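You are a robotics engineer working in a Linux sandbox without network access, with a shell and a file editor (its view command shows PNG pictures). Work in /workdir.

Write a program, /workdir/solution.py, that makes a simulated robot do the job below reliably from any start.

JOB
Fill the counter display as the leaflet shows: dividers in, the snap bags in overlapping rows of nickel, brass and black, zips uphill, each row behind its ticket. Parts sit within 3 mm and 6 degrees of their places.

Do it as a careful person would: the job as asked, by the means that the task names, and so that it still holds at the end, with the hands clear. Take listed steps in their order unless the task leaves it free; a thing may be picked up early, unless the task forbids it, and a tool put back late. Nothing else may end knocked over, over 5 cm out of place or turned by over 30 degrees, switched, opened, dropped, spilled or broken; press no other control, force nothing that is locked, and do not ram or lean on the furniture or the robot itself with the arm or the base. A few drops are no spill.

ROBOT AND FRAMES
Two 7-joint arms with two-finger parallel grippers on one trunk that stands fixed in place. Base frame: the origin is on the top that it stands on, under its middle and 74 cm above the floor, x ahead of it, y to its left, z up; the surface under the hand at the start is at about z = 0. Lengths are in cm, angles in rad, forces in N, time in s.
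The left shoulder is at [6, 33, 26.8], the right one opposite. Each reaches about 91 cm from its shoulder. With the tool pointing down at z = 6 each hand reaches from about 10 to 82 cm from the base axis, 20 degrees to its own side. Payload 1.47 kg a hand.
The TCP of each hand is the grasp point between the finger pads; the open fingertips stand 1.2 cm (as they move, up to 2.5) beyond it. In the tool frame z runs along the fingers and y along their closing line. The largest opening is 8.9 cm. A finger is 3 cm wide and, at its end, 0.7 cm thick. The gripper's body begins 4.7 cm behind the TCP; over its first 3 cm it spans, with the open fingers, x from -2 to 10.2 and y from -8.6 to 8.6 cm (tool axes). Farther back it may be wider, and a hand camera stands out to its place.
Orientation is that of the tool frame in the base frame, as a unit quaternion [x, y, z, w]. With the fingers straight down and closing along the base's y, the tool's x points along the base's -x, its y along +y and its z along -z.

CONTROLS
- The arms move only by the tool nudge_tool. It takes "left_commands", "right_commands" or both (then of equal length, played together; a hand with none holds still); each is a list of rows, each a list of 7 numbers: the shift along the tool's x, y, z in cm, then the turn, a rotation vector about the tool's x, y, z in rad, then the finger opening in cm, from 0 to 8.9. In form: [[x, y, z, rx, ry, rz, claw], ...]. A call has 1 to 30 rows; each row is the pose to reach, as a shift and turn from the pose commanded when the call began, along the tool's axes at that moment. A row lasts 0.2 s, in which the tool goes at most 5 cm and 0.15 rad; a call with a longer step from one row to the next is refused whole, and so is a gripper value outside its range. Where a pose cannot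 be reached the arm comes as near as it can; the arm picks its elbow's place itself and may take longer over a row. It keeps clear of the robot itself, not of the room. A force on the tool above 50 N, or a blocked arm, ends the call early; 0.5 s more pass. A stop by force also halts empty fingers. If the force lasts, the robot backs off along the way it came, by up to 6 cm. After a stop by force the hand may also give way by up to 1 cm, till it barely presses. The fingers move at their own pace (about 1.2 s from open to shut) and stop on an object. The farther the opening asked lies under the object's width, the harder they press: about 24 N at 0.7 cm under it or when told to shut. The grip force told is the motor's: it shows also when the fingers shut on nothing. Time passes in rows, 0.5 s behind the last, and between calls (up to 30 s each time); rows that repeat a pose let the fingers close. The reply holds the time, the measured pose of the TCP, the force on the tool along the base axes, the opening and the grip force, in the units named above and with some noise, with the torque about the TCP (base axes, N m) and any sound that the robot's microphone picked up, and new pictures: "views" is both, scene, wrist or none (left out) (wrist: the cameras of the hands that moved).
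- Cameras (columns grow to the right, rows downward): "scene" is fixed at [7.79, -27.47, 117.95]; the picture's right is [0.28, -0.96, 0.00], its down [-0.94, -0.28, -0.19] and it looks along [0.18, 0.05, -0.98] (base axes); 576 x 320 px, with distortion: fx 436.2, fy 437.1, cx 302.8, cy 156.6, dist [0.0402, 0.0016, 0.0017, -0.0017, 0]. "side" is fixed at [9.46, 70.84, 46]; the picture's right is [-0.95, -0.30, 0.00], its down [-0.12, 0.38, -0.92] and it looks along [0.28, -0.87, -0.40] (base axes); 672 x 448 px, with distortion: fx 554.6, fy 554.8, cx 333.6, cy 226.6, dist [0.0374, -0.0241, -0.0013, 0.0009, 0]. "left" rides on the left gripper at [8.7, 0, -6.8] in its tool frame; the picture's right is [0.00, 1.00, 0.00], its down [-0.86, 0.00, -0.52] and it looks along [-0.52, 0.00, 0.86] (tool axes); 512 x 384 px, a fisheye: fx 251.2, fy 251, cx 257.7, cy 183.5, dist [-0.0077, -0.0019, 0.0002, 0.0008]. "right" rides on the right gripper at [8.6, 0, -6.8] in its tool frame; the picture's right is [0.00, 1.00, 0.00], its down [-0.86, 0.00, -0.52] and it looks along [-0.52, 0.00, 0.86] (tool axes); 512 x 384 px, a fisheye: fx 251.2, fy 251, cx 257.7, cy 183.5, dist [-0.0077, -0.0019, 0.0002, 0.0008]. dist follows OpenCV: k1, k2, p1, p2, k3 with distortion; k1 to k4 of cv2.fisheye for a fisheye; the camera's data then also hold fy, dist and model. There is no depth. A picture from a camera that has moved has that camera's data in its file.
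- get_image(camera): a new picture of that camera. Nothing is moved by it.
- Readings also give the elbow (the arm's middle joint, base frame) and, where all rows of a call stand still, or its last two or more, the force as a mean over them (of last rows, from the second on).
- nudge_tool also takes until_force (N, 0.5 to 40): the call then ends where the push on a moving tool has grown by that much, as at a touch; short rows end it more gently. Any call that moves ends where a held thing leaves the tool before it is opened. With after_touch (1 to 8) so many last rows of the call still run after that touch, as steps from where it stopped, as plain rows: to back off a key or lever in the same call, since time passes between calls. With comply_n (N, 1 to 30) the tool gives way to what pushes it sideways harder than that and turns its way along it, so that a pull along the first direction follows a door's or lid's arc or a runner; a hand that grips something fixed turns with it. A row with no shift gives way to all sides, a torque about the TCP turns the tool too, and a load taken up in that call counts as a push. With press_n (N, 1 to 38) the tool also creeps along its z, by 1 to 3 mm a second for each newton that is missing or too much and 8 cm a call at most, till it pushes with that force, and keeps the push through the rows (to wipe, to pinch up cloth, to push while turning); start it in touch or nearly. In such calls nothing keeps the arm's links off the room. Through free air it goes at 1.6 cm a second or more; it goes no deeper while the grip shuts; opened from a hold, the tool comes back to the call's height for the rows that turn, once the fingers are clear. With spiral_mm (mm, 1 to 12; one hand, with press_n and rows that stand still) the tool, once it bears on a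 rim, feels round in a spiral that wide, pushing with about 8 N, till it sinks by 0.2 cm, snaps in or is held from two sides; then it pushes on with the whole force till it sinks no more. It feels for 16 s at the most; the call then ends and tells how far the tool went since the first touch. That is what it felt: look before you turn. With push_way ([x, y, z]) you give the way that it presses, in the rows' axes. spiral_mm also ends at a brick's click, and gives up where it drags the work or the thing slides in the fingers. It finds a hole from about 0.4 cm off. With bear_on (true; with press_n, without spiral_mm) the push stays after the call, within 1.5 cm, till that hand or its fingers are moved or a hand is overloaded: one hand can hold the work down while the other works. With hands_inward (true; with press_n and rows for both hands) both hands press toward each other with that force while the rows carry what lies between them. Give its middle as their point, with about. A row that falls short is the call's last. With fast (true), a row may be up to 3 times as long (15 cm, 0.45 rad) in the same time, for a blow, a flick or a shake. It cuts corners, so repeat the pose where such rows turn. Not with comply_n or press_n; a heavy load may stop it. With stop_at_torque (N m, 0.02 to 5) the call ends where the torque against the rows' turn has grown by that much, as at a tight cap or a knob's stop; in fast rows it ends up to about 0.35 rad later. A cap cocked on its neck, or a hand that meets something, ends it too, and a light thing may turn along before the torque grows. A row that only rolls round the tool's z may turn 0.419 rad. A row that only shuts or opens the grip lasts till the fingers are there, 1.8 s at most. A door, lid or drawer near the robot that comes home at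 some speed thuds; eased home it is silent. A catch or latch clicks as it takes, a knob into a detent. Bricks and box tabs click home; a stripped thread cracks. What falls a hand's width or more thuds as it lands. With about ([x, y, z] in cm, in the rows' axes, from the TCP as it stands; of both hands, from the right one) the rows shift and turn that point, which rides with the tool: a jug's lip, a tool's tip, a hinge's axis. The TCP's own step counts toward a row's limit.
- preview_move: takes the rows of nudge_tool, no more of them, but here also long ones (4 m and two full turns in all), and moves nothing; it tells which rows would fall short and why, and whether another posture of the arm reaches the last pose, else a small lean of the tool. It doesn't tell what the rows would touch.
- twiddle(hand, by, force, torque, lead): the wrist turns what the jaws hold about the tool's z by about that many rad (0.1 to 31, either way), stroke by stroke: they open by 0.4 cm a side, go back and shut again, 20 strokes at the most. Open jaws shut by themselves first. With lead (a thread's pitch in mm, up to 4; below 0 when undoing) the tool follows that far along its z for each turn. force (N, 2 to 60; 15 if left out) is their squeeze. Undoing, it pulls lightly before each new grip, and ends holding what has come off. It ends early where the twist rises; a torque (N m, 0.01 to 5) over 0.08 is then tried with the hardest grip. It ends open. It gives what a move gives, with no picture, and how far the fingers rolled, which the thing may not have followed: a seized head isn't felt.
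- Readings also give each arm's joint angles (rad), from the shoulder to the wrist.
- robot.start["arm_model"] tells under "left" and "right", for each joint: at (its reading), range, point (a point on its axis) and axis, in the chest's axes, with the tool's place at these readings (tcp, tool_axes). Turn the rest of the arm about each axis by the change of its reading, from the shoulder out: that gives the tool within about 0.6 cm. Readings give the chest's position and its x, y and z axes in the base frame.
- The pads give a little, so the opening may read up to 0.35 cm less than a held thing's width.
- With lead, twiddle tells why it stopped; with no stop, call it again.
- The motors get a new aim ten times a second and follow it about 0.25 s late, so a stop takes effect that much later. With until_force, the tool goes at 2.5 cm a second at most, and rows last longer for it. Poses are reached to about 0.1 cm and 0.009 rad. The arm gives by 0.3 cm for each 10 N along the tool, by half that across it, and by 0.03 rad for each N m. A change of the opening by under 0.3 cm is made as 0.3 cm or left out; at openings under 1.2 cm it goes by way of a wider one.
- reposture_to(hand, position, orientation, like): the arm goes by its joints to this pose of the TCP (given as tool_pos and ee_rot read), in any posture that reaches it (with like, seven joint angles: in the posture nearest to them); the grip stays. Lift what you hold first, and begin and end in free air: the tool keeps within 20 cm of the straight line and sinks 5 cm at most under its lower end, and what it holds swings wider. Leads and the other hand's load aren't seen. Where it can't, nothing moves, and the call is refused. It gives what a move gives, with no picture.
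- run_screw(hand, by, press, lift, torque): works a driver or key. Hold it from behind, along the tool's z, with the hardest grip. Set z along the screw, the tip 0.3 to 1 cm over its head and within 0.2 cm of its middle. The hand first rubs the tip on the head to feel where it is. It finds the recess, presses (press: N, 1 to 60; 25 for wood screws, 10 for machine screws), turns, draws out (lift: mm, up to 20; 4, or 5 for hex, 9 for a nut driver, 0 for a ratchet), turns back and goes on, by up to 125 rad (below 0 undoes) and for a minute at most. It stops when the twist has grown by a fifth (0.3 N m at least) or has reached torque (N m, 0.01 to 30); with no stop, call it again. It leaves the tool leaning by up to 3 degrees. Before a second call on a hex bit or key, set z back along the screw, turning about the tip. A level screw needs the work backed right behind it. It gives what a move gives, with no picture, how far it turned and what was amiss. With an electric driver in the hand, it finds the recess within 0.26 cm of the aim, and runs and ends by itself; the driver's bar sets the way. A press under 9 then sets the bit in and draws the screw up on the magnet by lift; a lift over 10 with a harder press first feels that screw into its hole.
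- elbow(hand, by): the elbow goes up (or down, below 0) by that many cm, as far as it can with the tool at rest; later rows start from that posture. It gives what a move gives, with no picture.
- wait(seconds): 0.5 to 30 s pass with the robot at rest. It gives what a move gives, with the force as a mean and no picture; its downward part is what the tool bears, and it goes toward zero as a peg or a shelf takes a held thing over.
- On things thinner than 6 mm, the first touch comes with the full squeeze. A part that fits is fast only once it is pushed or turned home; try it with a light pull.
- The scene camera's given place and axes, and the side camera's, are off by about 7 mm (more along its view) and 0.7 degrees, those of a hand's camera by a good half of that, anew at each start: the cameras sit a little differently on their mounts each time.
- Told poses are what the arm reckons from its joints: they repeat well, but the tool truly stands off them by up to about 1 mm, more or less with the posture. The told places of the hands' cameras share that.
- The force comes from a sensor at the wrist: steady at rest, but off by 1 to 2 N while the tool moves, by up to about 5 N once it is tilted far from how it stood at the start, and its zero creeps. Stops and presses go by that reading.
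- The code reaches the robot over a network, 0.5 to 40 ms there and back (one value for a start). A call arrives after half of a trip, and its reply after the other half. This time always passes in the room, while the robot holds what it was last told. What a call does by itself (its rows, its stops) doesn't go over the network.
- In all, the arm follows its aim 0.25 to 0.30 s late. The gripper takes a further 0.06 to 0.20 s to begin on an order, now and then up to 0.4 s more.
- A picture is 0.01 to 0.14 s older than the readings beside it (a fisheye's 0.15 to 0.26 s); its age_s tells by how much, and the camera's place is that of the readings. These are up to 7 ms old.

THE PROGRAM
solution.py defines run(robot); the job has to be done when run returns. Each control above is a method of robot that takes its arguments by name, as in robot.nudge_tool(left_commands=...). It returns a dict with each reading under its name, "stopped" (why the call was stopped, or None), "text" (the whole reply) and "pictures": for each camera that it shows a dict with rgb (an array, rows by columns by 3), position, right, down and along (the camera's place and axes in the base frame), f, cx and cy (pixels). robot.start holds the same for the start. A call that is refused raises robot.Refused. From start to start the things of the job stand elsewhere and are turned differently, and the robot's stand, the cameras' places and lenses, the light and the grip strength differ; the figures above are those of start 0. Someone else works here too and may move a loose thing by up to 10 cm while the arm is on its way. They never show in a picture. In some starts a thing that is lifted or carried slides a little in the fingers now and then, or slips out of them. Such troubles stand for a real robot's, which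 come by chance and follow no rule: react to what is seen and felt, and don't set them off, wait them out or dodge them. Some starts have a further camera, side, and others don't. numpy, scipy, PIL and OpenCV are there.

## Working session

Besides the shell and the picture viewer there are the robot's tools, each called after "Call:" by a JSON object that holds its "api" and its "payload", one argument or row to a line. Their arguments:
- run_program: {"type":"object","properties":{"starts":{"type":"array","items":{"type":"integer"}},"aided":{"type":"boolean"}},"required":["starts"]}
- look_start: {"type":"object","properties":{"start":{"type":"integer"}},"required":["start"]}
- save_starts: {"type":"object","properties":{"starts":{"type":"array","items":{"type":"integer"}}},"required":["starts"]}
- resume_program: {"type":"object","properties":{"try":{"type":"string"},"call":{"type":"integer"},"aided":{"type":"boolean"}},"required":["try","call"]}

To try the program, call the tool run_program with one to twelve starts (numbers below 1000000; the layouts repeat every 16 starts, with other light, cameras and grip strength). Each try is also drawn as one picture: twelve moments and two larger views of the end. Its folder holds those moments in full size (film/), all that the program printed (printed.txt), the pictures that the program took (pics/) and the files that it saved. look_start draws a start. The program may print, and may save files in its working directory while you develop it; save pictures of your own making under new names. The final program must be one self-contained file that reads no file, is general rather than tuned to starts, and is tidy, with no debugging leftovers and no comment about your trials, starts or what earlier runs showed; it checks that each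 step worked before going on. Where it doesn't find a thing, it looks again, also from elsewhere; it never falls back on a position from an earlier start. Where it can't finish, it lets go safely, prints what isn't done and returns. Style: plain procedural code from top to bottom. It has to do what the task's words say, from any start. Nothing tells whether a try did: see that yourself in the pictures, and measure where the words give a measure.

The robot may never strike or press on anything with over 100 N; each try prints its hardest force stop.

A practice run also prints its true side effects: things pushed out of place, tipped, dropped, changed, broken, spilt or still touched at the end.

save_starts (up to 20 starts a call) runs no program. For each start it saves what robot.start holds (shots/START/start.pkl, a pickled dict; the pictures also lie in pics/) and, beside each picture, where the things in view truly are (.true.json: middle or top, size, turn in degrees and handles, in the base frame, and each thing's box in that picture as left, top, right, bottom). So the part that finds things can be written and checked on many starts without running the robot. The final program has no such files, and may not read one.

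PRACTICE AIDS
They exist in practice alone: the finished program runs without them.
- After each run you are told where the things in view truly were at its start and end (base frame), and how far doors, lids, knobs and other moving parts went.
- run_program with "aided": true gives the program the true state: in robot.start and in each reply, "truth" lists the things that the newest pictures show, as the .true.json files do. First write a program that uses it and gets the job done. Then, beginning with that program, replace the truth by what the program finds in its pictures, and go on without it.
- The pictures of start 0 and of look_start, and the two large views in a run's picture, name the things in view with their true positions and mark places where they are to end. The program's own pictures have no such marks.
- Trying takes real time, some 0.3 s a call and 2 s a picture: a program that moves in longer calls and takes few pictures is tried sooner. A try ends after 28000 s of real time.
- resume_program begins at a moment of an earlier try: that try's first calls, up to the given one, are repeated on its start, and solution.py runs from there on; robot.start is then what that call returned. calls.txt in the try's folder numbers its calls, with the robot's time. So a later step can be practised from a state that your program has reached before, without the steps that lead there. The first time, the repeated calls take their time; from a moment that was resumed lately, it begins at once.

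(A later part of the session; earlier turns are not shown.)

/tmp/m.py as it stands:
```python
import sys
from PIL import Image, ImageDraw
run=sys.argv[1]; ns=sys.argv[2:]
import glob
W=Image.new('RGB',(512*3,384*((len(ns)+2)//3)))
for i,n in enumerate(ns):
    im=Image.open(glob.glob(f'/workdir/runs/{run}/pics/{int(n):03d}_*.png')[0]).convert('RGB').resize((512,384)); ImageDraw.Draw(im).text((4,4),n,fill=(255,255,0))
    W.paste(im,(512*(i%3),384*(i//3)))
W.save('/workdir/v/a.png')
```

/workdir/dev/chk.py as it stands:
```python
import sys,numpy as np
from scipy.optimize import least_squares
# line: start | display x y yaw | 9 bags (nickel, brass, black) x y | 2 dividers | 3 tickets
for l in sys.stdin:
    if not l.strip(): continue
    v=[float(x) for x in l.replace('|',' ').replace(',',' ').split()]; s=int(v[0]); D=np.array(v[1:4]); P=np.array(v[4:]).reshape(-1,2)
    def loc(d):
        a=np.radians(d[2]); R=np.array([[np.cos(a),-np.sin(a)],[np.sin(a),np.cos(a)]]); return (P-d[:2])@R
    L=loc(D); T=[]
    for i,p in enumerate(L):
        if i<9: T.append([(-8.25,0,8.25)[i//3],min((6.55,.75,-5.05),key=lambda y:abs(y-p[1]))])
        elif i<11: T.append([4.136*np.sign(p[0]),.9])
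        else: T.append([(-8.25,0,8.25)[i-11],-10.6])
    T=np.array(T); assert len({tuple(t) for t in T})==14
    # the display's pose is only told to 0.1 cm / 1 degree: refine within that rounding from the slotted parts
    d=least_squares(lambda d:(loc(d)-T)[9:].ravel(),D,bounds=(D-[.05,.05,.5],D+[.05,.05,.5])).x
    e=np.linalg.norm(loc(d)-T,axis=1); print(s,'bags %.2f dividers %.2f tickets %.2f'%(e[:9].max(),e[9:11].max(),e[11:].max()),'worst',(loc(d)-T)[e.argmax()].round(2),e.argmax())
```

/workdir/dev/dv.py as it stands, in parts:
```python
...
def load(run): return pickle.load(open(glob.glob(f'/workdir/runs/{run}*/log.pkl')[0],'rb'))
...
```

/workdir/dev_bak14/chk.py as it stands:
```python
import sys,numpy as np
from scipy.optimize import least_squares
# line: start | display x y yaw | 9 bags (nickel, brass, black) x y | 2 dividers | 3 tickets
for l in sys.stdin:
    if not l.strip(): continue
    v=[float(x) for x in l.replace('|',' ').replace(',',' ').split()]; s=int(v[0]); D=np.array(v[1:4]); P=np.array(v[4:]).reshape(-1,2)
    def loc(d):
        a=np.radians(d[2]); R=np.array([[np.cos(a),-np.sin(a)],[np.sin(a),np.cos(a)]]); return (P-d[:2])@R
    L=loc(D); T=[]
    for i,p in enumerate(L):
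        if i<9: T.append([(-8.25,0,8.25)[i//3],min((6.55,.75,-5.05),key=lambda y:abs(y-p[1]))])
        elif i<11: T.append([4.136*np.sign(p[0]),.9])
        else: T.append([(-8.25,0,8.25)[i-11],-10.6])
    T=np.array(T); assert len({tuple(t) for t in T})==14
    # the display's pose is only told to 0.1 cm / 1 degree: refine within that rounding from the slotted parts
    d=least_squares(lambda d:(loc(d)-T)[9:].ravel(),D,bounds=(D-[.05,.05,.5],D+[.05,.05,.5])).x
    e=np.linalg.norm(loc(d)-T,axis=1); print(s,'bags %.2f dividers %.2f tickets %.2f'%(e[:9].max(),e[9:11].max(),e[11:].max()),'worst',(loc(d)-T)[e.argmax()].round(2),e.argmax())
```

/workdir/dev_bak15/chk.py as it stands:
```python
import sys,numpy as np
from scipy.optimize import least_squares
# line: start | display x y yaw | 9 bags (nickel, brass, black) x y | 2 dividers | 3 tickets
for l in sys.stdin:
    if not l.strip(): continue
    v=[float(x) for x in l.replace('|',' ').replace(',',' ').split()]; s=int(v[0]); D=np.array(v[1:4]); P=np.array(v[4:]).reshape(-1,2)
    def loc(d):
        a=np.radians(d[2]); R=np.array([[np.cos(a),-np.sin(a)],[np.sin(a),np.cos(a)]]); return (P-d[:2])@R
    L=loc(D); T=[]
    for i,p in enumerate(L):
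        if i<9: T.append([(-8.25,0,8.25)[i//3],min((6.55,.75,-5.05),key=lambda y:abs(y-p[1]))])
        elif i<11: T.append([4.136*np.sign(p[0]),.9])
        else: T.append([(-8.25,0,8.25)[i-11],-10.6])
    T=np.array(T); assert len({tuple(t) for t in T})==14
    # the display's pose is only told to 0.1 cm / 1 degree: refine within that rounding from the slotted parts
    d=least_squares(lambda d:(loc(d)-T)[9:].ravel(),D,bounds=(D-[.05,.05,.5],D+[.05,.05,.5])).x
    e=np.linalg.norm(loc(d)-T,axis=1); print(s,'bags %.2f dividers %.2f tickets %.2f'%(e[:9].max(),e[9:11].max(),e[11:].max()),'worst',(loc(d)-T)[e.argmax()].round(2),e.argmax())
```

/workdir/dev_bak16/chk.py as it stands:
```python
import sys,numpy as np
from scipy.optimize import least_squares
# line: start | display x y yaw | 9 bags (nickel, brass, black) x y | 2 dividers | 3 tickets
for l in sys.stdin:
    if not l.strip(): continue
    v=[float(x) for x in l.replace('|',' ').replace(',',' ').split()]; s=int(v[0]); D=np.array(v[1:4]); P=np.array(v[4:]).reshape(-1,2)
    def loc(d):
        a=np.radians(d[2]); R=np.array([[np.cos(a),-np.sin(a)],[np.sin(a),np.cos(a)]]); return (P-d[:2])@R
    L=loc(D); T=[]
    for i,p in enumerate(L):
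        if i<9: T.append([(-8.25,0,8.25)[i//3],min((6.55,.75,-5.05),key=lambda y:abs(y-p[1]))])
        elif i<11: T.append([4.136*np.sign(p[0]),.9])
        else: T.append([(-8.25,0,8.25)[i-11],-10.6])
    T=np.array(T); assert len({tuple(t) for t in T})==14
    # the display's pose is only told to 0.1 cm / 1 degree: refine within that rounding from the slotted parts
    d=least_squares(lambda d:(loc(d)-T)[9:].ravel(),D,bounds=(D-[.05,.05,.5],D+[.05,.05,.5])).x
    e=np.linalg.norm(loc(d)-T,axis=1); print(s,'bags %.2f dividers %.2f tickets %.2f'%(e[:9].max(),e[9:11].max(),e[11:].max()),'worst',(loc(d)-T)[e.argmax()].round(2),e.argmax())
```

View /workdir/runs/057_start230/film.png

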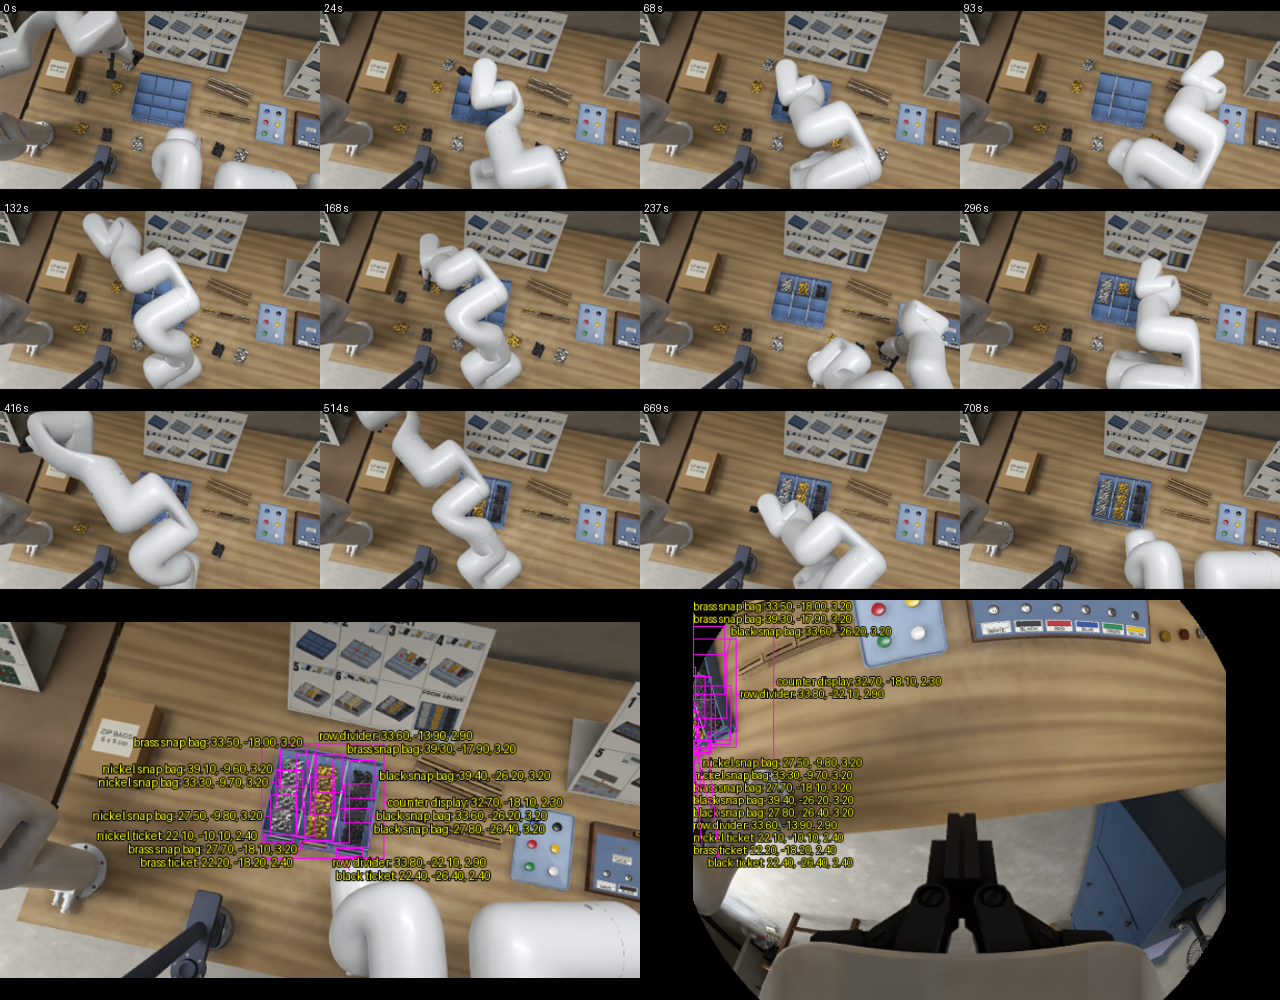

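Call:
{"api": "run_program", "payload": {
  "starts": [232,233,234,243,235,236,237,238,259,239,240,241]
}}

```text
start 232: the program ran to its end; ended at 1952 s after 1408 calls; force stops 0; side effects: none; picture: runs/058_start232/film.png
truly, at the start (base frame, cm): counter display middle [36.7, -20.9, 2.3], turned -91.0 degrees; nickel snap bag middle [18.3, -1.3, 0.9], turned -85.0 degrees; nickel snap bag middle [40.8, 8.6, 0.9], turned -74.0 degrees; nickel snap bag middle [18.6, -57.1, 0.9], turned -85.0 degrees; brass snap bag middle [14.1, 18.1, 0.9], turned -65.0 degrees; brass snap bag middle [37.5, -2.7, 0.9], turned -85.0 degrees; brass snap bag middle [17.8, -30.7, 0.9], turned -91.0 degrees; black snap bag middle [25.5, 10.3, 0.9], turned -96.0 degrees; black snap bag middle [43.3, 19.3, 0.9], turned -114.0 degrees; black snap bag middle [24.4, -48.3, 0.9], turned -117.0 degrees; row divider middle [43.3, -49.6, 2.7], turned -23.0 degrees; row divider middle [46.7, -51.0, 2.7], turned -23.0 degrees; nickel ticket middle [33.5, -55.8, 2.2], turned -90.0 degrees; brass ticket middle [33.5, -40.2, 2.2], turned -90.0 degrees; black ticket middle [33.5, -48.0, 2.2], turned -90.0 degrees; white snap cap middle [27.8, -72.6, 0.9], turned -90.0 degrees
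truly, at the end (base frame, cm): counter display middle [36.7, -20.9, 2.3], turned -91.0 degrees; nickel snap bag middle [37.7, -12.6, 3.2], turned -91.0 degrees; nickel snap bag middle [43.5, -12.7, 3.2], turned -91.0 degrees; nickel snap bag middle [31.9, -12.5, 3.2], turned -91.0 degrees; brass snap bag middle [37.5, -20.8, 3.2], turned -91.0 degrees; brass snap bag middle [43.3, -21.0, 3.2], turned -91.0 degrees; brass snap bag middle [31.7, -20.7, 3.2], turned -91.0 degrees; black snap bag middle [37.3, -29.1, 3.2], turned -91.0 degrees; black snap bag middle [43.1, -29.2, 3.2], turned -91.0 degrees; black snap bag middle [31.5, -29.0, 3.2], turned -91.0 degrees; row divider middle [37.5, -25.0, 2.9], turned 89.0 degrees; row divider middle [37.7, -16.8, 2.9], turned 89.0 degrees; nickel ticket middle [32.2, -55.4, 2.2], turned -105.0 degrees; brass ticket middle [26.3, -20.6, 2.4], turned -91.0 degrees; black ticket middle [26.1, -28.9, 2.4], turned -91.0 degrees; cloth fence middle [14.5, 83.0, 0.5], turned -90.0 degrees
Not finished: no nickel ticket can be found and brought to its place
Not in place: nickel ticket

start 233: the program ran to its end; ended at 618 s after 460 calls; force stops 0; side effects: none; picture: runs/058_start233/film.png
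truly, at the start (base frame, cm): counter display middle [33.8, -19.4, 2.3], turned -88.0 degrees; nickel snap bag middle [11.8, -4.8, 0.9], turned -49.0 degrees; nickel snap bag middle [49.4, 8.8, 0.9], turned -73.0 degrees; nickel snap bag middle [20.6, -57.8, 0.9], turned -113.0 degrees; brass snap bag middle [15.1, 17.6, 0.9], turned -49.0 degrees; brass snap bag middle [35.6, 4.7, 0.9], turned -67.0 degrees; brass snap bag middle [23.1, -39.5, 0.9], turned -99.0 degrees; black snap bag middle [19.9, 5.5, 0.9], turned -103.0 degrees; black snap bag middle [43.0, 18.4, 0.9], turned -89.0 degrees; black snap bag middle [17.5, -48.1, 0.9], turned -101.0 degrees; row divider middle [40.9, -45.8, 2.7], turned 4.0 degrees; row divider middle [44.5, -45.5, 2.7], turned 4.0 degrees; nickel ticket middle [34.0, -55.1, 2.2], turned -86.0 degrees; brass ticket middle [33.1, -39.6, 2.2], turned -86.0 degrees; black ticket middle [33.5, -47.3, 2.2], turned -86.0 degrees; ticket rest middle [33.5, -47.3, 0.8], turned -86.0 degrees
truly, at the end (base frame, cm): counter display middle [33.8, -19.4, 2.3], turned -88.0 degrees; nickel snap bag middle [28.4, -11.3, 3.2], turned -88.0 degrees; nickel snap bag middle [40.0, -10.9, 3.2], turned -88.0 degrees; nickel snap bag middle [34.2, -11.0, 3.2], turned -88.0 degrees; brass snap bag middle [28.7, -19.5, 3.2], turned -88.0 degrees; brass snap bag middle [40.3, -19.0, 3.2], turned -88.0 degrees; brass snap bag middle [34.5, -19.3, 3.2], turned -88.0 degrees; black snap bag middle [34.9, -27.6, 3.2], turned -88.0 degrees; black snap bag middle [40.7, -27.4, 3.2], turned -88.0 degrees; black snap bag middle [29.1, -27.8, 3.2], turned -88.0 degrees; row divider middle [34.9, -23.5, 2.9], turned 92.0 degrees; row divider middle [34.5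, -15.3, 2.9], turned 92.0 degrees; nickel ticket middle [23.0, -11.6, 2.4], turned -88.0 degrees; brass ticket middle [23.3, -19.8, 2.4], turned -88.0 degrees; black ticket middle [23.6, -28.0, 2.4], turned -88.0 degrees; white snap cap middle [27.8, -72.6, 0.9], turned -90.0 degrees

start 234: the program ran to its end; ended at 584 s after 442 calls; force stops 0; side effects: none; picture: runs/058_start234/film.png
truly, at the start (base frame, cm): counter display middle [26.9, -20.4, 2.3], turned -96.0 degrees; nickel snap bag middle [22.5, -2.1, 0.9], turned 91.0 degrees; nickel snap bag middle [37.2, 8.6, 0.9], turned -94.0 degrees; nickel snap bag middle [21.1, -57.6, 0.9], turned -81.0 degrees; brass snap bag middle [22.9, 19.7, 0.9], turned -74.0 degrees; brass snap bag middle [33.7, -1.9, 0.9], turned -89.0 degrees; brass snap bag middle [19.4, -39.9, 0.9], turned -73.0 degrees; black snap bag middle [14.2, 7.4, 0.9], turned 121.0 degrees; black snap bag middle [48.8, 14.6, 0.9], turned -83.0 degrees; black snap bag middle [20.4, -50.1, 0.9], turned 89.0 degrees; row divider middle [41.3, -48.4, 2.7], turned -7.0 degrees; row divider middle [44.8, -48.8, 2.7], turned -7.0 degrees; nickel ticket middle [32.8, -55.4, 2.2], turned -94.0 degrees; brass ticket middle [33.9, -39.9, 2.2], turned -94.0 degrees; black ticket middle [33.4, -47.7, 2.2], turned -94.0 degrees; counter display leaflet middle [64.1, -21.8, 13.3], turned -94.0 degrees
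truly, at the end (base frame, cm): counter display middle [26.9, -20.4, 2.3], turned -96.0 degrees; nickel snap bag middle [28.6, -12.2, 3.2], turned -96.0 degrees; nickel snap bag middle [34.3, -12.9, 3.2], turned -96.0 degrees; nickel snap bag middle [22.8, -11.6, 3.2], turned -96.0 degrees; brass snap bag middle [27.6, -20.4, 3.2], turned -96.0 degrees; brass snap bag middle [33.4, -21.1, 3.2], turned -96.0 degrees; brass snap bag middle [21.9, -19.8, 3.2], turned -96.0 degrees; black snap bag middle [21.0, -28.0, 3.2], turned -96.0 degrees; black snap bag middle [32.5, -29.3, 3.2], turned -96.0 degrees; black snap bag middle [26.7, -28.6, 3.2], turned -96.0 degrees; row divider middle [28.2, -16.4, 2.9], turned 84.0 degrees; row divider middle [27.4, -24.5, 2.9], turned 84.0 degrees; nickel ticket middle [17.4, -11.0, 2.4], turned -97.0 degrees; brass ticket middle [16.5, -19.2, 2.4], turned -96.0 degrees; black ticket middle [15.6, -27.4, 2.4], turned -96.0 degrees; white snap cap middle [27.8, -72.6, 0.9], turned -90.0 degrees

start 243: the program ran to its end; ended at 638 s after 465 calls; force stops 0; side effects: none; picture: runs/058_start243/film.png
truly, at the start (base frame, cm): counter display middle [27.7, 55.5, 2.3], turned -99.0 degrees; nickel snap bag middle [19.0, 75.0, 0.9], turned -78.0 degrees; nickel snap bag middle [33.1, 82.4, 0.9], turned -85.0 degrees; nickel snap bag middle [5.1, 20.9, 0.9], turned 91.0 degrees; brass snap bag middle [11.8, 93.4, 0.9], turned -132.0 degrees; brass snap bag middle [34.1, 74.3, 0.9], turned -97.0 degrees; brass snap bag middle [19.8, 35.7, 0.9], turned -95.0 degrees; black snap bag middle [15.1, 83.0, 0.9], turned -94.0 degrees; black snap bag middle [41.9, 91.4, 0.9], turned 102.0 degrees;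 black snap bag middle [18.0, 26.2, 0.9], turned -106.0 degrees; row divider middle [35.4, 25.5, 2.7], turned 7.0 degrees; row divider middle [39.0, 26.0, 2.7], turned 7.0 degrees; nickel ticket middle [28.5, 19.2, 2.2], turned -90.0 degrees; brass ticket middle [28.5, 34.8, 2.2], turned -90.0 degrees; black ticket middle [28.5, 27.0, 2.2], turned -90.0 degrees; sample board leaflet middle [51.9, -20.0, 13.3], turned -90.0 degrees
truly, at the end (base frame, cm): counter display middle [27.7, 55.5, 2.3], turned -99.0 degrees; nickel snap bag middle [29.8, 63.7, 3.2], turned -99.0 degrees; nickel snap bag middle [35.5, 62.7, 3.2], turned -99.0 degrees; nickel snap bag middle [24.0, 64.4, 3.2], turned -99.0 degrees; brass snap bag middle [34.2, 54.5, 3.2], turned -99.0 degrees; brass snap bag middle [28.4, 55.5, 3.2], turned -99.0 degrees; brass snap bag middle [22.7, 56.3, 3.2], turned -99.0 degrees; black snap bag middle [27.1, 47.3, 3.2], turned -99.0 degrees; black snap bag middle [32.8, 46.3, 3.2], turned -99.0 degrees; black snap bag middle [21.4, 48.1, 3.2], turned -99.0 degrees; row divider middle [27.9, 51.3, 2.9], turned 81.0 degrees; row divider middle [29.2, 59.4, 2.9], turned 81.0 degrees; nickel ticket middle [18.7, 65.3, 2.4], turned -99.0 degrees; brass ticket middle [17.3, 57.2, 2.4], turned -99.0 degrees; black ticket middle [16.0, 49.1, 2.4], turned -99.0 degrees

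start 235: the program ran to its end; ended at 712 s after 533 calls; force stops 0; side effects: none; picture: runs/058_start235/film.png
truly, at the start (base frame, cm): counter display middle [27.3, -20.2, 2.3], turned -84.0 degrees; nickel snap bag middle [13.3, -1.1, 0.9], turned -80.0 degrees; nickel snap bag middle [37.7, 7.2, 0.9], turned -93.0 degrees; nickel snap bag middle [16.1, -58.6, 0.9], turned -84.0 degrees; brass snap bag middle [18.3, 18.3, 0.9], turned 33.0 degrees; brass snap bag middle [30.3, -0.9, 0.9], turned -78.0 degrees; brass snap bag middle [23.8, -39.4, 0.9], turned -100.0 degrees; black snap bag middle [22.5, 7.1, 0.9], turned -90.0 degrees; black snap bag middle [42.9, 18.4, 0.9], turned -57.0 degrees; black snap bag middle [13.6, -48.2, 0.9], turned -70.0 degrees; row divider middle [47.1, -49.2, 2.7], turned -7.0 degrees; row divider middle [50.7, -49.7, 2.7], turned -7.0 degrees; nickel ticket middle [38.5, -55.6, 2.2], turned -77.0 degrees; brass ticket middle [35.0, -40.4, 2.2], turned -77.0 degrees; black ticket middle [36.8, -48.0, 2.2], turned -77.0 degrees; counter display leaflet middle [61.2, -15.0, 13.3], turned -87.0 degrees
truly, at the end (base frame, cm): counter display middle [27.4, -20.2, 2.3], turned -84.0 degrees; nickel snap bag middle [27.3, -11.9, 3.2], turned -84.0 degrees; nickel snap bag middle [33.1, -11.3, 3.2], turned -84.0 degrees; nickel snap bag middle [21.5, -12.4, 3.2], turned -84.0 degrees; brass snap bag middle [22.3, -20.6, 3.2], turned -84.0 degrees; brass snap bag middle [33.9, -19.5, 3.2], turned -84.0 degrees; brass snap bag middle [28.1, -20.2, 3.2], turned -84.0 degrees; black snap bag middle [28.9, -28.4, 3.2], turned -84.0 degrees; black snap bag middle [34.7, -27.7, 3.2], turned -84.0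 degrees; black snap bag middle [23.1, -28.8, 3.2], turned -84.0 degrees; row divider middle [27.9, -16.0, 2.9], turned 95.0 degrees; row divider middle [28.7, -24.2, 2.9], turned 95.0 degrees; nickel ticket middle [16.1, -13.0, 2.4], turned -84.0 degrees; brass ticket middle [16.9, -21.2, 2.4], turned -84.0 degrees; black ticket middle [17.7, -29.4, 2.4], turned -84.0 degrees; white snap cap middle [27.8, -72.6, 0.9], turned -90.0 degrees

start 236: the program ran to its end; ended at 971 s after 738 calls; force stops 0; side effects: none; picture: runs/058_start236/film.png
truly, at the start (base frame, cm): counter display middle [39.0, -17.7, 2.3], turned 87.0 degrees; nickel snap bag middle [14.9, -10.9, 0.9], turned -65.0 degrees; nickel snap bag middle [35.8, 7.8, 0.9], turned -96.0 degrees; nickel snap bag middle [16.4, -59.0, 0.9], turned -111.0 degrees; brass snap bag middle [22.8, 18.9, 0.9], turned -68.0 degrees; brass snap bag middle [31.9, -0.1, 0.9], turned -84.0 degrees; brass snap bag middle [19.0, -31.6, 0.9], turned 68.0 degrees; black snap bag middle [17.5, 4.2, 0.9], turned -73.0 degrees; black snap bag middle [41.5, 16.9, 0.9], turned -64.0 degrees; black snap bag middle [23.6, -44.9, 0.9], turned -97.0 degrees; row divider middle [41.6, -49.3, 2.7], turned -6.0 degrees; row divider middle [45.2, -49.7, 2.7], turned -6.0 degrees; nickel ticket middle [33.5, -55.8, 2.2], turned -90.0 degrees; brass ticket middle [33.5, -40.2, 2.2], turned -90.0 degrees; black ticket middle [33.5, -48.0, 2.2], turned -90.0 degrees; counter display leaflet middle [64.8, -20.3, 13.3], turned -83.0 degrees
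truly, at the end (base frame, cm): counter display middle [39.0, -17.7, 2.3], turned 87.0 degrees; nickel snap bag middle [43.6, -26.1, 3.2], turned 87.0 degrees; nickel snap bag middle [32.0, -25.5, 3.2], turned 87.0 degrees; nickel snap bag middle [37.8, -25.9, 3.2], turned 87.0 degrees; brass snap bag middle [32.4, -17.3, 3.2], turned 87.0 degrees; brass snap bag middle [38.2, -17.6, 3.2], turned 87.0 degrees; brass snap bag middle [44.0, -17.9, 3.2], turned 87.0 degrees; black snap bag middle [38.7, -9.4, 3.2], turned 87.0 degrees; black snap bag middle [32.9, -9.1, 3.2], turned 87.0 degrees; black snap bag middle [44.5, -9.8, 3.2], turned 87.0 degrees; row divider middle [37.9, -21.7, 2.9], turned 87.0 degrees; row divider middle [38.3, -13.5, 2.9], turned 87.0 degrees; nickel ticket middle [49.0, -26.4, 2.4], turned 87.0 degrees; brass ticket middle [49.5, -18.2, 2.4], turned 87.0 degrees; black ticket middle [49.9, -10.0, 2.4], turned 87.0 degrees; cloth fence middle [14.5, 83.0, 0.5], turned -90.0 degrees

start 237: the program ran to its end; ended at 585 s after 426 calls; force stops 0; side effects: none; picture: runs/058_start237/film.png
truly, at the start (base frame, cm): counter display middle [26.7, -21.3, 2.3], turned -95.0 degrees; nickel snap bag middle [22.8, -1.0, 0.9], turned -108.0 degrees; nickel snap bag middle [44.9, 9.7, 0.9], turned -84.0 degrees; nickel snap bag middle [13.3, -57.6, 0.9], turned -110.0 degrees; brass snap bag middle [23.8, 17.5, 0.9], turned -121.0 degrees; brass snap bag middle [34.4, 2.2, 0.9], turned 173.0 degrees; brass snap bag middle [20.5, -39.5, 0.9], turned -82.0 degrees; black snap bag middle [11.0, 5.5, 0.9], turned -76.0 degrees; black snap bag middle [40.2, 17.8, 0.9], turned -90.0 degrees; black snap bag middle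 [20.2, -47.6, 0.9], turned -86.0 degrees; row divider middle [40.7, -49.1, 2.7], turned -5.0 degrees; row divider middle [44.3, -49.4, 2.7], turned -5.0 degrees; nickel ticket middle [33.5, -55.8, 2.2], turned -90.0 degrees; brass ticket middle [33.5, -40.2, 2.2], turned -90.0 degrees; black ticket middle [33.5, -48.0, 2.2], turned -90.0 degrees; ticket rest middle [33.5, -48.0, 0.8], turned -90.0 degrees
truly, at the end (base frame, cm): counter display middle [26.5, -21.6, 2.3], turned -93.0 degrees; nickel snap bag middle [27.7, -13.4, 3.2], turned -93.0 degrees; nickel snap bag middle [33.5, -13.6, 3.2], turned -93.0 degrees; nickel snap bag middle [21.9, -12.9, 3.2], turned -93.0 degrees; brass snap bag middle [27.3, -21.5, 3.2], turned -93.0 degrees; brass snap bag middle [33.1, -21.9, 3.2], turned -93.0 degrees; brass snap bag middle [21.5, -21.2, 3.2], turned -93.0 degrees; black snap bag middle [21.0, -29.4, 3.2], turned -93.0 degrees; black snap bag middle [32.6, -30.1, 3.2], turned -93.0 degrees; black snap bag middle [26.8, -29.8, 3.2], turned -93.0 degrees; row divider middle [27.2, -25.7, 2.9], turned 87.0 degrees; row divider middle [27.7, -17.5, 2.9], turned 87.0 degrees; nickel ticket middle [16.5, -12.8, 2.4], turned -93.0 degrees; brass ticket middle [16.1, -20.9, 2.4], turned -93.0 degrees; black ticket middle [15.6, -29.1, 2.4], turned -93.0 degrees; cloth fence middle [14.5, 83.0, 0.5], turned -90.0 degrees

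start 238: the program ran to its end; ended at 567 s after 425 calls; force stops 0; side effects: none; picture: runs/058_start238/film.png
truly, at the start (base frame, cm): counter display middle [29.9, -20.6, 2.3], turned -86.0 degrees; nickel snap bag middle [25.5, -0.7, 0.9], turned -37.0 degrees; nickel snap bag middle [36.8, 7.9, 0.9], turned -82.0 degrees; nickel snap bag middle [24.1, -58.1, 0.9], turned -108.0 degrees; brass snap bag middle [12.2, 5.5, 0.9], turned -70.0 degrees; brass snap bag middle [36.9, -2.2, 0.9], turned -81.0 degrees; brass snap bag middle [24.4, -40.1, 0.9], turned -84.0 degrees; black snap bag middle [24.8, 11.8, 0.9], turned -90.0 degrees; black snap bag middle [45.0, 19.4, 0.9], turned -87.0 degrees; black snap bag middle [22.7, -49.0, 0.9], turned -99.0 degrees; row divider middle [41.4, -50.1, 2.7], turned -2.0 degrees; row divider middle [45.0, -50.2, 2.7], turned -2.0 degrees; nickel ticket middle [33.6, -55.6, 2.2], turned -95.0 degrees; brass ticket middle [34.9, -40.1, 2.2], turned -95.0 degrees; black ticket middle [34.3, -47.9, 2.2], turned -95.0 degrees; counter display leaflet middle [62.9, -18.2, 13.3], turned -80.0 degrees
truly, at the end (base frame, cm): counter display middle [29.9, -20.6, 2.3], turned -86.0 degrees; nickel snap bag middle [30.0, -12.3, 3.2], turned -86.0 degrees; nickel snap bag middle [35.8, -11.9, 3.2], turned -86.0 degrees; nickel snap bag middle [24.2, -12.8, 3.2], turned -86.0 degrees; brass snap bag middle [30.6, -20.5, 3.2], turned -86.0 degrees; brass snap bag middle [36.4, -20.0, 3.2], turned -86.0 degrees; brass snap bag middle [24.9, -21.0, 3.2], turned -86.0 degrees; black snap bag middle [31.3, -28.7, 3.2], turned -86.0 degrees; black snap bag middle [37.1, -28.3, 3.2], turned -86.0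 degrees; black snap bag middle [25.5, -29.1, 3.2], turned -86.0 degrees; row divider middle [30.5, -16.5, 2.9], turned 94.0 degrees; row divider middle [31.1, -24.6, 2.9], turned 94.0 degrees; nickel ticket middle [18.8, -13.2, 2.4], turned -86.0 degrees; brass ticket middle [19.4, -21.3, 2.4], turned -86.0 degrees; black ticket middle [20.1, -29.5, 2.4], turned -86.0 degrees; white snap cap middle [27.8, -72.6, 0.9], turned -90.0 degrees

start 259: the program ran to its end; ended at 623 s after 476 calls; force stops 0; side effects: none; picture: runs/058_start259/film.png
truly, at the start (base frame, cm): counter display middle [27.7, 55.5, 2.3], turned -99.0 degrees; nickel snap bag middle [19.0, 75.0, 0.9], turned -78.0 degrees; nickel snap bag middle [33.1, 82.4, 0.9], turned -85.0 degrees; nickel snap bag middle [5.1, 20.9, 0.9], turned 91.0 degrees; brass snap bag middle [11.8, 93.4, 0.9], turned -132.0 degrees; brass snap bag middle [34.1, 74.3, 0.9], turned -97.0 degrees; brass snap bag middle [19.8, 35.7, 0.9], turned -95.0 degrees; black snap bag middle [15.1, 83.0, 0.9], turned -94.0 degrees; black snap bag middle [41.9, 91.4, 0.9], turned 102.0 degrees; black snap bag middle [18.0, 26.2, 0.9], turned -106.0 degrees; row divider middle [35.4, 25.5, 2.7], turned 7.0 degrees; row divider middle [39.0, 26.0, 2.7], turned 7.0 degrees; nickel ticket middle [28.5, 19.2, 2.2], turned -90.0 degrees; brass ticket middle [28.5, 34.8, 2.2], turned -90.0 degrees; black ticket middle [28.5, 27.0, 2.2], turned -90.0 degrees; blue snap cap middle [33.2, 7.6, 0.9], turned -90.0 degrees
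truly, at the end (base frame, cm): counter display middle [27.7, 55.5, 2.3], turned -99.0 degrees; nickel snap bag middle [29.8, 63.5, 3.2], turned -99.0 degrees; nickel snap bag middle [35.5, 62.6, 3.2], turned -99.0 degrees; nickel snap bag middle [24.0, 64.4, 3.2], turned -99.0 degrees; brass snap bag middle [34.2, 54.5, 3.2], turned -99.0 degrees; brass snap bag middle [28.5, 55.4, 3.2], turned -99.0 degrees; brass snap bag middle [22.7, 56.4, 3.2], turned -99.0 degrees; black snap bag middle [27.1, 47.3, 3.2], turned -99.0 degrees; black snap bag middle [32.8, 46.3, 3.2], turned -99.0 degrees; black snap bag middle [21.4, 48.1, 3.2], turned -99.0 degrees; row divider middle [27.9, 51.3, 2.9], turned 81.0 degrees; row divider middle [29.2, 59.4, 2.9], turned 81.0 degrees; nickel ticket middle [18.6, 65.3, 2.4], turned -99.0 degrees; brass ticket middle [17.4, 57.2, 2.4], turned -99.0 degrees; black ticket middle [16.0, 49.1, 2.4], turned -99.0 degrees

start 239: the program ran to its end; ended at 816 s after 578 calls; force stops 0; side effects: none; picture: runs/058_start239/film.png
truly, at the start (base frame, cm): counter display middle [36.6, -20.2, 2.3], turned 15.0 degrees; nickel snap bag middle [12.4, -10.8, 0.9], turned 56.0 degrees; nickel snap bag middle [46.9, 9.4, 0.9], turned -81.0 degrees; nickel snap bag middle [20.0, -57.3, 0.9], turned -75.0 degrees; brass snap bag middle [15.5, 16.8, 0.9], turned -96.0 degrees; brass snap bag middle [27.2, -1.1, 0.9], turned -80.0 degrees; brass snap bag middle [24.8, -41.4, 0.9], turned -89.0 degrees; black snap bag middle [15.0, 4.4, 0.9], turned -56.0 degrees; black snap bag middle [27.6, 16.0, 0.9], turned 121.0 degrees; black snap bag middle [19.6, -48.9, 0.9], turned -85.0 degrees; row divider middle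 [40.4, -47.5, 2.7], turned -6.0 degrees; row divider middle [44.0, -47.9, 2.7], turned -6.0 degrees; nickel ticket middle [33.5, -55.8, 2.2], turned -90.0 degrees; brass ticket middle [33.5, -40.2, 2.2], turned -90.0 degrees; black ticket middle [33.5, -48.0, 2.2], turned -90.0 degrees; counter display leaflet middle [65.8, -16.5, 13.3], turned -95.0 degrees
truly, at the end (base frame, cm): counter display middle [36.6, -20.1, 2.3], turned 14.0 degrees; nickel snap bag middle [29.9, -27.1, 3.2], turned 14.0 degrees; nickel snap bag middle [27.0, -15.8, 3.2], turned 14.0 degrees; nickel snap bag middle [28.4, -21.4, 3.2], turned 14.0 degrees; brass snap bag middle [36.3, -19.4, 3.2], turned 14.0 degrees; brass snap bag middle [35.0, -13.8, 3.2], turned 14.0 degrees; brass snap bag middle [37.9, -25.0, 3.2], turned 14.0 degrees; black snap bag middle [42.9, -11.8, 3.2], turned 14.0 degrees; black snap bag middle [44.4, -17.4, 3.2], turned 14.0 degrees; black snap bag middle [45.8, -23.0, 3.2], turned 14.0 degrees; row divider middle [40.3, -18.3, 2.9], turned 14.0 degrees; row divider middle [32.3, -20.3, 2.9], turned 14.0 degrees; nickel ticket middle [31.2, -32.4, 2.4], turned 14.0 degrees; brass ticket middle [39.2, -30.3, 2.4], turned 14.0 degrees; black ticket middle [47.1, -28.2, 2.4], turned -166.0 degrees; white snap cap middle [27.8, -72.6, 0.9], turned -90.0 degrees

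start 240: the program ran to its end; ended at 1342 s after 945 calls; force stops 0; side effects: none; picture: runs/058_start240/film.png
truly, at the start (base frame, cm): counter display middle [28.5, -19.9, 2.3], turned -80.0 degrees; nickel snap bag middle [22.3, 0.0, 0.9], turned -80.0 degrees; nickel snap bag middle [38.5, 9.4, 0.9], turned -94.0 degrees; nickel snap bag middle [15.8, -56.4, 0.9], turned -79.0 degrees; brass snap bag middle [24.5, 18.8, 0.9], turned -117.0 degrees; brass snap bag middle [37.9, 0.6, 0.9], turned -91.0 degrees; brass snap bag middle [25.9, -40.8, 0.9], turned 90.0 degrees; black snap bag middle [20.9, 9.1, 0.9], turned -74.0 degrees; black snap bag middle [44.1, 18.7, 0.9], turned -73.0 degrees; black snap bag middle [19.7, -47.9, 0.9], turned -93.0 degrees; row divider middle [49.6, -46.9, 2.7], turned -22.0 degrees; row divider middle [53.0, -48.3, 2.7], turned -22.0 degrees; nickel ticket middle [35.4, -55.9, 2.2], turned -98.0 degrees; brass ticket middle [37.6, -40.5, 2.2], turned -98.0 degrees; black ticket middle [36.5, -48.2, 2.2], turned -98.0 degrees; counter display leaflet middle [58.6, -11.0, 13.3], turned -98.0 degrees
truly, at the end (base frame, cm): counter display middle [28.6, -19.9, 2.3], turned -80.0 degrees; nickel snap bag middle [27.8, -11.5, 3.2], turned -80.0 degrees; nickel snap bag middle [33.5, -10.5, 3.2], turned -80.0 degrees; nickel snap bag middle [22.1, -12.7, 3.2], turned -80.0 degrees; brass snap bag middle [23.6, -20.7, 3.2], turned -80.0 degrees; brass snap bag middle [35.0, -18.6, 3.2], turned -80.0 degrees; brass snap bag middle [29.3, -19.7, 3.2], turned -80.0 degrees; black snap bag middle [30.8, -27.8, 3.2], turned -80.0 degrees; black snap bag middle [36.4, -26.6, 3.2], turned -80.0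 degrees; black snap bag middle [25.0, -28.8, 3.2], turned -80.0 degrees; row divider middle [30.1, -23.7, 2.9], turned 100.0 degrees; row divider middle [28.7, -15.7, 2.9], turned 100.0 degrees; nickel ticket middle [16.8, -13.7, 2.4], turned -80.0 degrees; brass ticket middle [18.2, -21.7, 2.4], turned -80.0 degrees; black ticket middle [19.7, -29.9, 2.4], turned -80.0 degrees; cloth fence middle [14.5, 83.0, 0.5], turned -90.0 degrees

start 241: the program ran to its end; ended at 566 s after 444 calls; force stops 0; side effects: none; picture: runs/058_start241/film.png
truly, at the start (base frame, cm): counter display middle [35.8, -19.7, 2.3], turned 19.0 degrees; nickel snap bag middle [19.0, 0.8, 0.9], turned -96.0 degrees; nickel snap bag middle [37.6, 8.6, 0.9], turned -88.0 degrees; nickel snap bag middle [18.9, -56.4, 0.9], turned -98.0 degrees; brass snap bag middle [16.8, 17.5, 0.9], turned -92.0 degrees; brass snap bag middle [40.4, 0.0, 0.9], turned -85.0 degrees; brass snap bag middle [22.0, -40.8, 0.9], turned -88.0 degrees; black snap bag middle [21.9, 10.2, 0.9], turned -87.0 degrees; black snap bag middle [36.7, 17.9, 0.9], turned -17.0 degrees; black snap bag middle [21.9, -47.7, 0.9], turned -91.0 degrees; row divider middle [45.9, -50.6, 2.7], turned -3.0 degrees; row divider middle [49.5, -50.8, 2.7], turned -3.0 degrees; nickel ticket middle [34.8, -56.0, 2.2], turned -84.0 degrees; brass ticket middle [33.0, -40.5, 2.2], turned -84.0 degrees; black ticket middle [33.9, -48.3, 2.2], turned -84.0 degrees; white snap cap middle [27.8, -72.6, 0.9], turned -90.0 degrees
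truly, at the end (base frame, cm): counter display middle [35.8, -19.7, 2.3], turned 19.0 degrees; nickel snap bag middle [27.8, -21.7, 3.2], turned 19.0 degrees; nickel snap bag middle [25.9, -16.2, 3.2], turned 19.0 degrees; nickel snap bag middle [29.7, -27.2, 3.2], turned 19.0 degrees; brass snap bag middle [35.6, -19.0, 3.2], turned 19.0 degrees; brass snap bag middle [33.7, -13.5, 3.2], turned 19.0 degrees; brass snap bag middle [37.5, -24.4, 3.2], turned 19.0 degrees; black snap bag middle [43.4, -16.2, 3.2], turned 19.0 degrees; black snap bag middle [41.5, -10.8, 3.2], turned 19.0 degrees; black snap bag middle [45.3, -21.7, 3.2], turned 19.0 degrees; row divider middle [39.3, -17.5, 2.9], turned 19.0 degrees; row divider middle [31.6, -20.2, 2.9], turned 19.0 degrees; nickel ticket middle [31.5, -32.3, 2.4], turned 19.0 degrees; brass ticket middle [39.3, -29.6, 2.4], turned 19.0 degrees; black ticket middle [47.0, -26.9, 2.4], turned 20.0 degrees; cloth fence middle [14.5, 83.0, 0.5], turned -90.0 degrees
```

```bash
cd /workdir/dev; python chk.py <<'E'
233 33.8 -19.4 -88|28.4 -11.3 40.0 -10.9 34.2 -11.0 28.7 -19.5 40.3 -19.0 34.5 -19.3 34.9 -27.6 40.7 -27.4 29.1 -27.8|34.9 -23.5 34.5 -15.3|23.0 -11.6 23.3 -19.8 23.6 -28.0
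234 26.9 -20.4 -96|28.6 -12.2 34.3 -12.9 22.8 -11.6 27.6 -20.4 33.4 -21.1 21.9 -19.8 21.0 -28.0 32.5 -29.3 26.7 -28.6|28.2 -16.4 27.4 -24.5|17.4 -11.0 16.5 -19.2 15.6 -27.4
243 27.7 55.5 -99|29.8 63.7 35.5 62.7 24.0 64.4 34.2 54.5 28.4 55.5 22.7 56.3 27.1 47.3 32.8 46.3 21.4 48.1|27.9 51.3 29.2 59.4|18.7 65.3 17.3 57.2 16.0 49.1
235 27.4 -20.2 -84|27.3 -11.9 33.1 -11.3 21.5 -12.4 22.3 -20.6 33.9 -19.5 28.1 -20.2 28.9 -28.4 34.7 -27.7 23.1 -28.8|27.9 -16.0 28.7 -24.2|16.1 -13.0 16.9 -21.2 17.7 -29.4
236 39.0 -17.7 87|43.6 -26.1 32.0 -25.5 37.8 -25.9 32.4 -17.3 38.2 -17.6 44.0 -17.9 38.7 -9.4 32.9 -9.1 44.5 -9.8|37.9 -21.7 38.3 -13.5|49.0 -26.4 49.5 -18.2 49.9 -10.0
237 26.5 -21.6 -93|27.7 -13.4 33.5 -13.6 21.9 -12.9 27.3 -21.5 33.1 -21.9 21.5 -21.2 21.0 -29.4 32.6 -30.1 26.8 -29.8|27.2 -25.7 27.7 -17.5|16.5 -12.8 16.1 -20.9 15.6 -29.1
238 29.9 -20.6 -86|30.0 -12.3 35.8 -11.9 24.2 -12.8 30.6 -20.5 36.4 -20.0 24.9 -21.0 31.3 -28.7 37.1 -28.3 25.5 -29.1|30.5 -16.5 31.1 -24.6|18.8 -13.2 19.4 -21.3 20.1 -29.5
259 27.7 55.5 -99|29.8 63.5 35.5 62.6 24.0 64.4 34.2 54.5 28.5 55.4 22.7 56.4 27.1 47.3 32.8 46.3 21.4 48.1|27.9 51.3 29.2 59.4|18.6 65.3 17.4 57.2 16.0 49.1
239 36.6 -20.1 14|29.9 -27.1 27.0 -15.8 28.4 -21.4 36.3 -19.4 35.0 -13.8 37.9 -25.0 42.9 -11.8 44.4 -17.4 45.8 -23.0|40.3 -18.3 32.3 -20.3|31.2 -32.4 39.2 -30.3 47.1 -28.2
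240 28.6 -19.9 -80|27.8 -11.5 33.5 -10.5 22.1 -12.7 23.6 -20.7 35.0 -18.6 29.3 -19.7 30.8 -27.8 36.4 -26.6 25.0 -28.8|30.1 -23.7 28.7 -15.7|16.8 -13.7 18.2 -21.7 19.7 -29.9
241 35.8 -19.7 19|27.8 -21.7 25.9 -16.2 29.7 -27.2 35.6 -19.0 33.7 -13.5 37.5 -24.4 43.4 -16.2 41.5 -10.8 45.3 -21.7|39.3 -17.5 31.6 -20.2|31.5 -32.3 39.3 -29.6 47.0 -26.9
E
cd ../runs; ls 058_start232/pics | grep png | wc -l;  ls 058_start232/pics | grep png | sed -n '58,110p' | tr '\n' ' '
```

```text
233 bags 0.20 dividers 0.11 tickets 0.07 worst [-0.18 -0.09] 4
234 bags 0.10 dividers 0.11 tickets 0.09 worst [ 0.07 -0.09] 9
243 bags 0.20 dividers 0.10 tickets 0.09 worst [-0.19 -0.06] 0
235 bags 0.13 dividers 0.04 tickets 0.03 worst [-0.09 -0.09] 8
236 bags 0.14 dividers 0.07 tickets 0.11 worst [-0.12 -0.08] 8
237 bags 0.15 dividers 0.03 tickets 0.14 worst [-0.12 -0.09] 2
238 bags 0.13 dividers 0.12 tickets 0.14 worst [-0.08  0.12] 13
259 bags 0.11 dividers 0.10 tickets 0.12 worst [-0.02  0.12] 12
239 bags 0.11 dividers 0.12 tickets 0.13 worst [-0.06  0.11] 13
240 bags 0.25 dividers 0.15 tickets 0.11 worst [-0.23 -0.08] 7
241 bags 0.16 dividers 0.09 tickets 0.09 worst [ 0.11 -0.11] 7
266
1163_right.png 116_right.png 1171_right.png 1174_right.png 1182_right.png 1185_right.png 1188_right.png 1191_right.png 1194_right.png 1199_right.png 1208_right.png 1211_right.png 1220_right.png 1223_right.png 1226_right.png 1229_right.png 1232_right.png 1237_right.png 1245_right.png 1248_right.png 1257_right.png 1260_right.png 1264_right.png 1267_right.png 126_right.png 1270_right.png 1275_right.png 1283_right.png 1286_right.png 1294_right.png 1297_right.png 1300_right.png 1303_right.png 1306_right.png 1311_right.png 1319_right.png 1322_right.png 1331_right.png 1334_right.png 1337_right.png 133_right.png 1340_right.png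 1343_right.png 1348_right.png 1356_right.png 1359_right.png 1367_right.png 136_right.png 1370_right.png 1373_right.png 1376_right.png 1379_right.png 1384_right.png 
```

View /workdir/runs/058_start232/film.png

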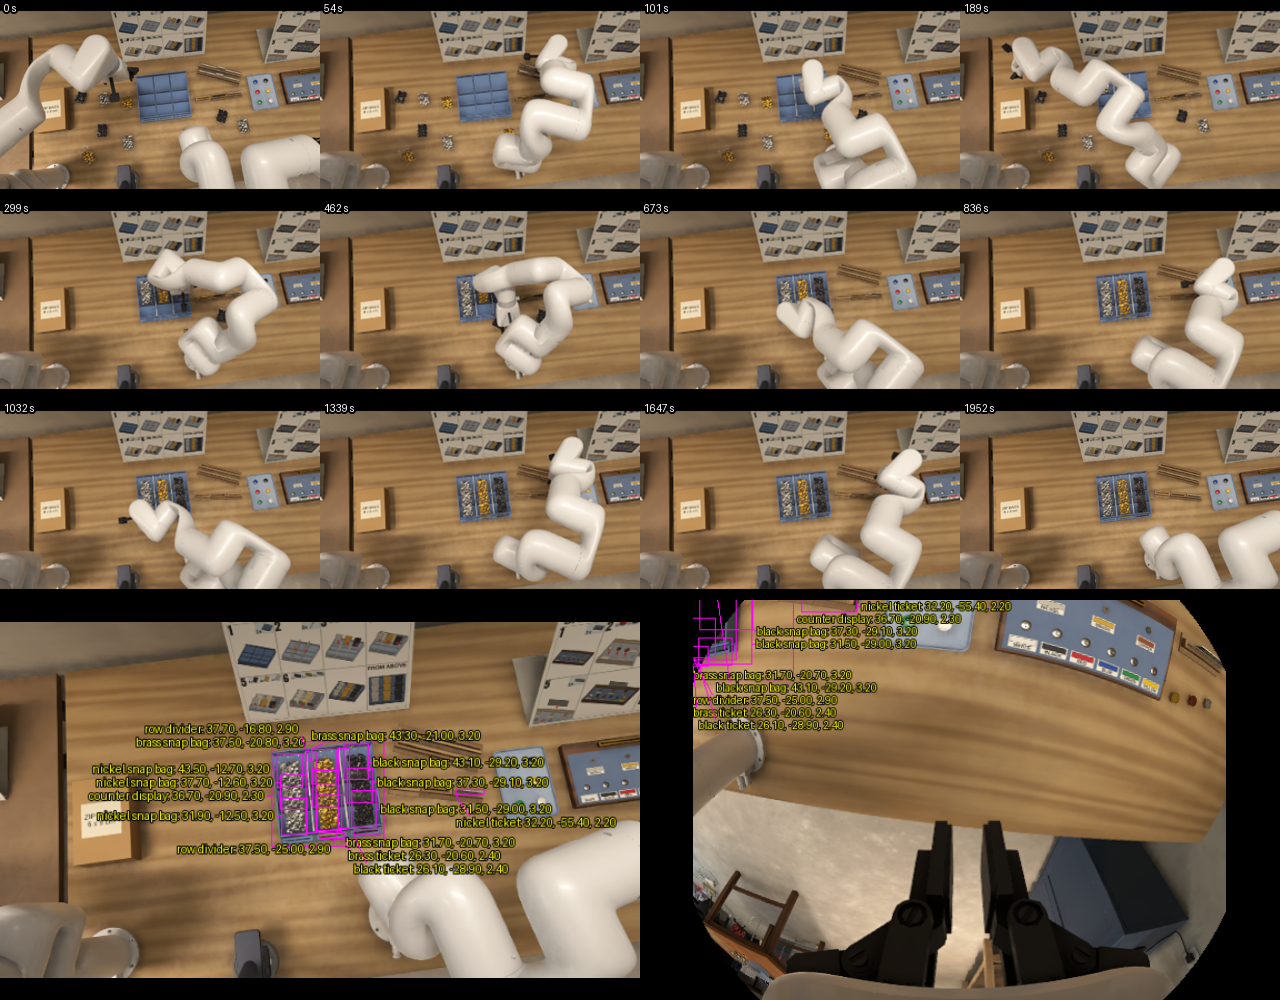

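```bash
cd /workdir/runs; python - <<'E'
import glob,json,numpy as np
fs=sorted(glob.glob('058_start232/pics/*.json'),key=lambda f:int(f.split('/')[-1].split('_')[0]))
out=[]
for f in fs[52:125]:
    p=json.load(open(f)); out.append('%s(%.0f,%.0f,%.0f)'%(f.split('/')[-1].split('_')[0],*p['position']))
print(' '.join(out))
E
```

```text
363(19,-31,30) 368(30,-30,19) 371(17,-31,20) 382(16,-30,21) 391(26,-21,22) 412(19,-30,30) 415(32,-32,18) 418(19,-31,20) 449(19,-31,20) 461(29,-28,15) 470(38,-21,21) 477(38,-21,22) 480(24,-47,20) 486(17,-45,19) 499(21,-29,17) 505(21,-29,18) 524(45,-44,18) 529(33,-29,17) 537(25,-9,17) 540(25,-9,13) 557(45,-36,18) 560(46,-44,18) 565(33,-50,22) 573(24,-31,23) 577(24,-31,19) 594(22,-51,18) 597(21,-59,18) 602(34,-47,19) 611(25,-4,19) 614(25,-4,15) 622(24,-60,25) 625(29,-65,25) 628(43,-60,25) 631(37,-46,25) 635(45,-52,18) 640(34,-47,19) 648(25,-4,19) 651(25,-4,15) 659(24,-60,25) 663(29,-65,25) 666(42,-60,25) 669(37,-46,25) 672(45,-52,18) 677(34,-47,19) 685(25,-4,19) 688(25,-4,15) 697(24,-60,25) 700(29,-65,25) 703(42,-60,25) 706(37,-46,25) 709(45,-52,18) 714(34,-47,19) 722(25,-4,19) 725(25,-4,15) 734(24,-60,25) 737(29,-65,25) 740(42,-60,25) 743(37,-46,25) 746(45,-52,18) 751(34,-47,19) 759(25,-4,19) 763(25,-4,15) 772(24,-60,25) 775(29,-65,25) 778(42,-60,25) 781(37,-46,25) 784(45,-52,18) 789(34,-47,19) 798(25,-4,19) 801(25,-4,15) 809(23,-60,25) 812(29,-65,25) 815(42,-60,25)
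```

```bash
cd /workdir/runs; python /tmp/m.py 058_start232 573 577 597 602 611 614 640 648 651; sed -n '/^47[0-9] /,/^49[9] /p' 058_start232/calls.txt | head -0
```

```text
(no output)
```

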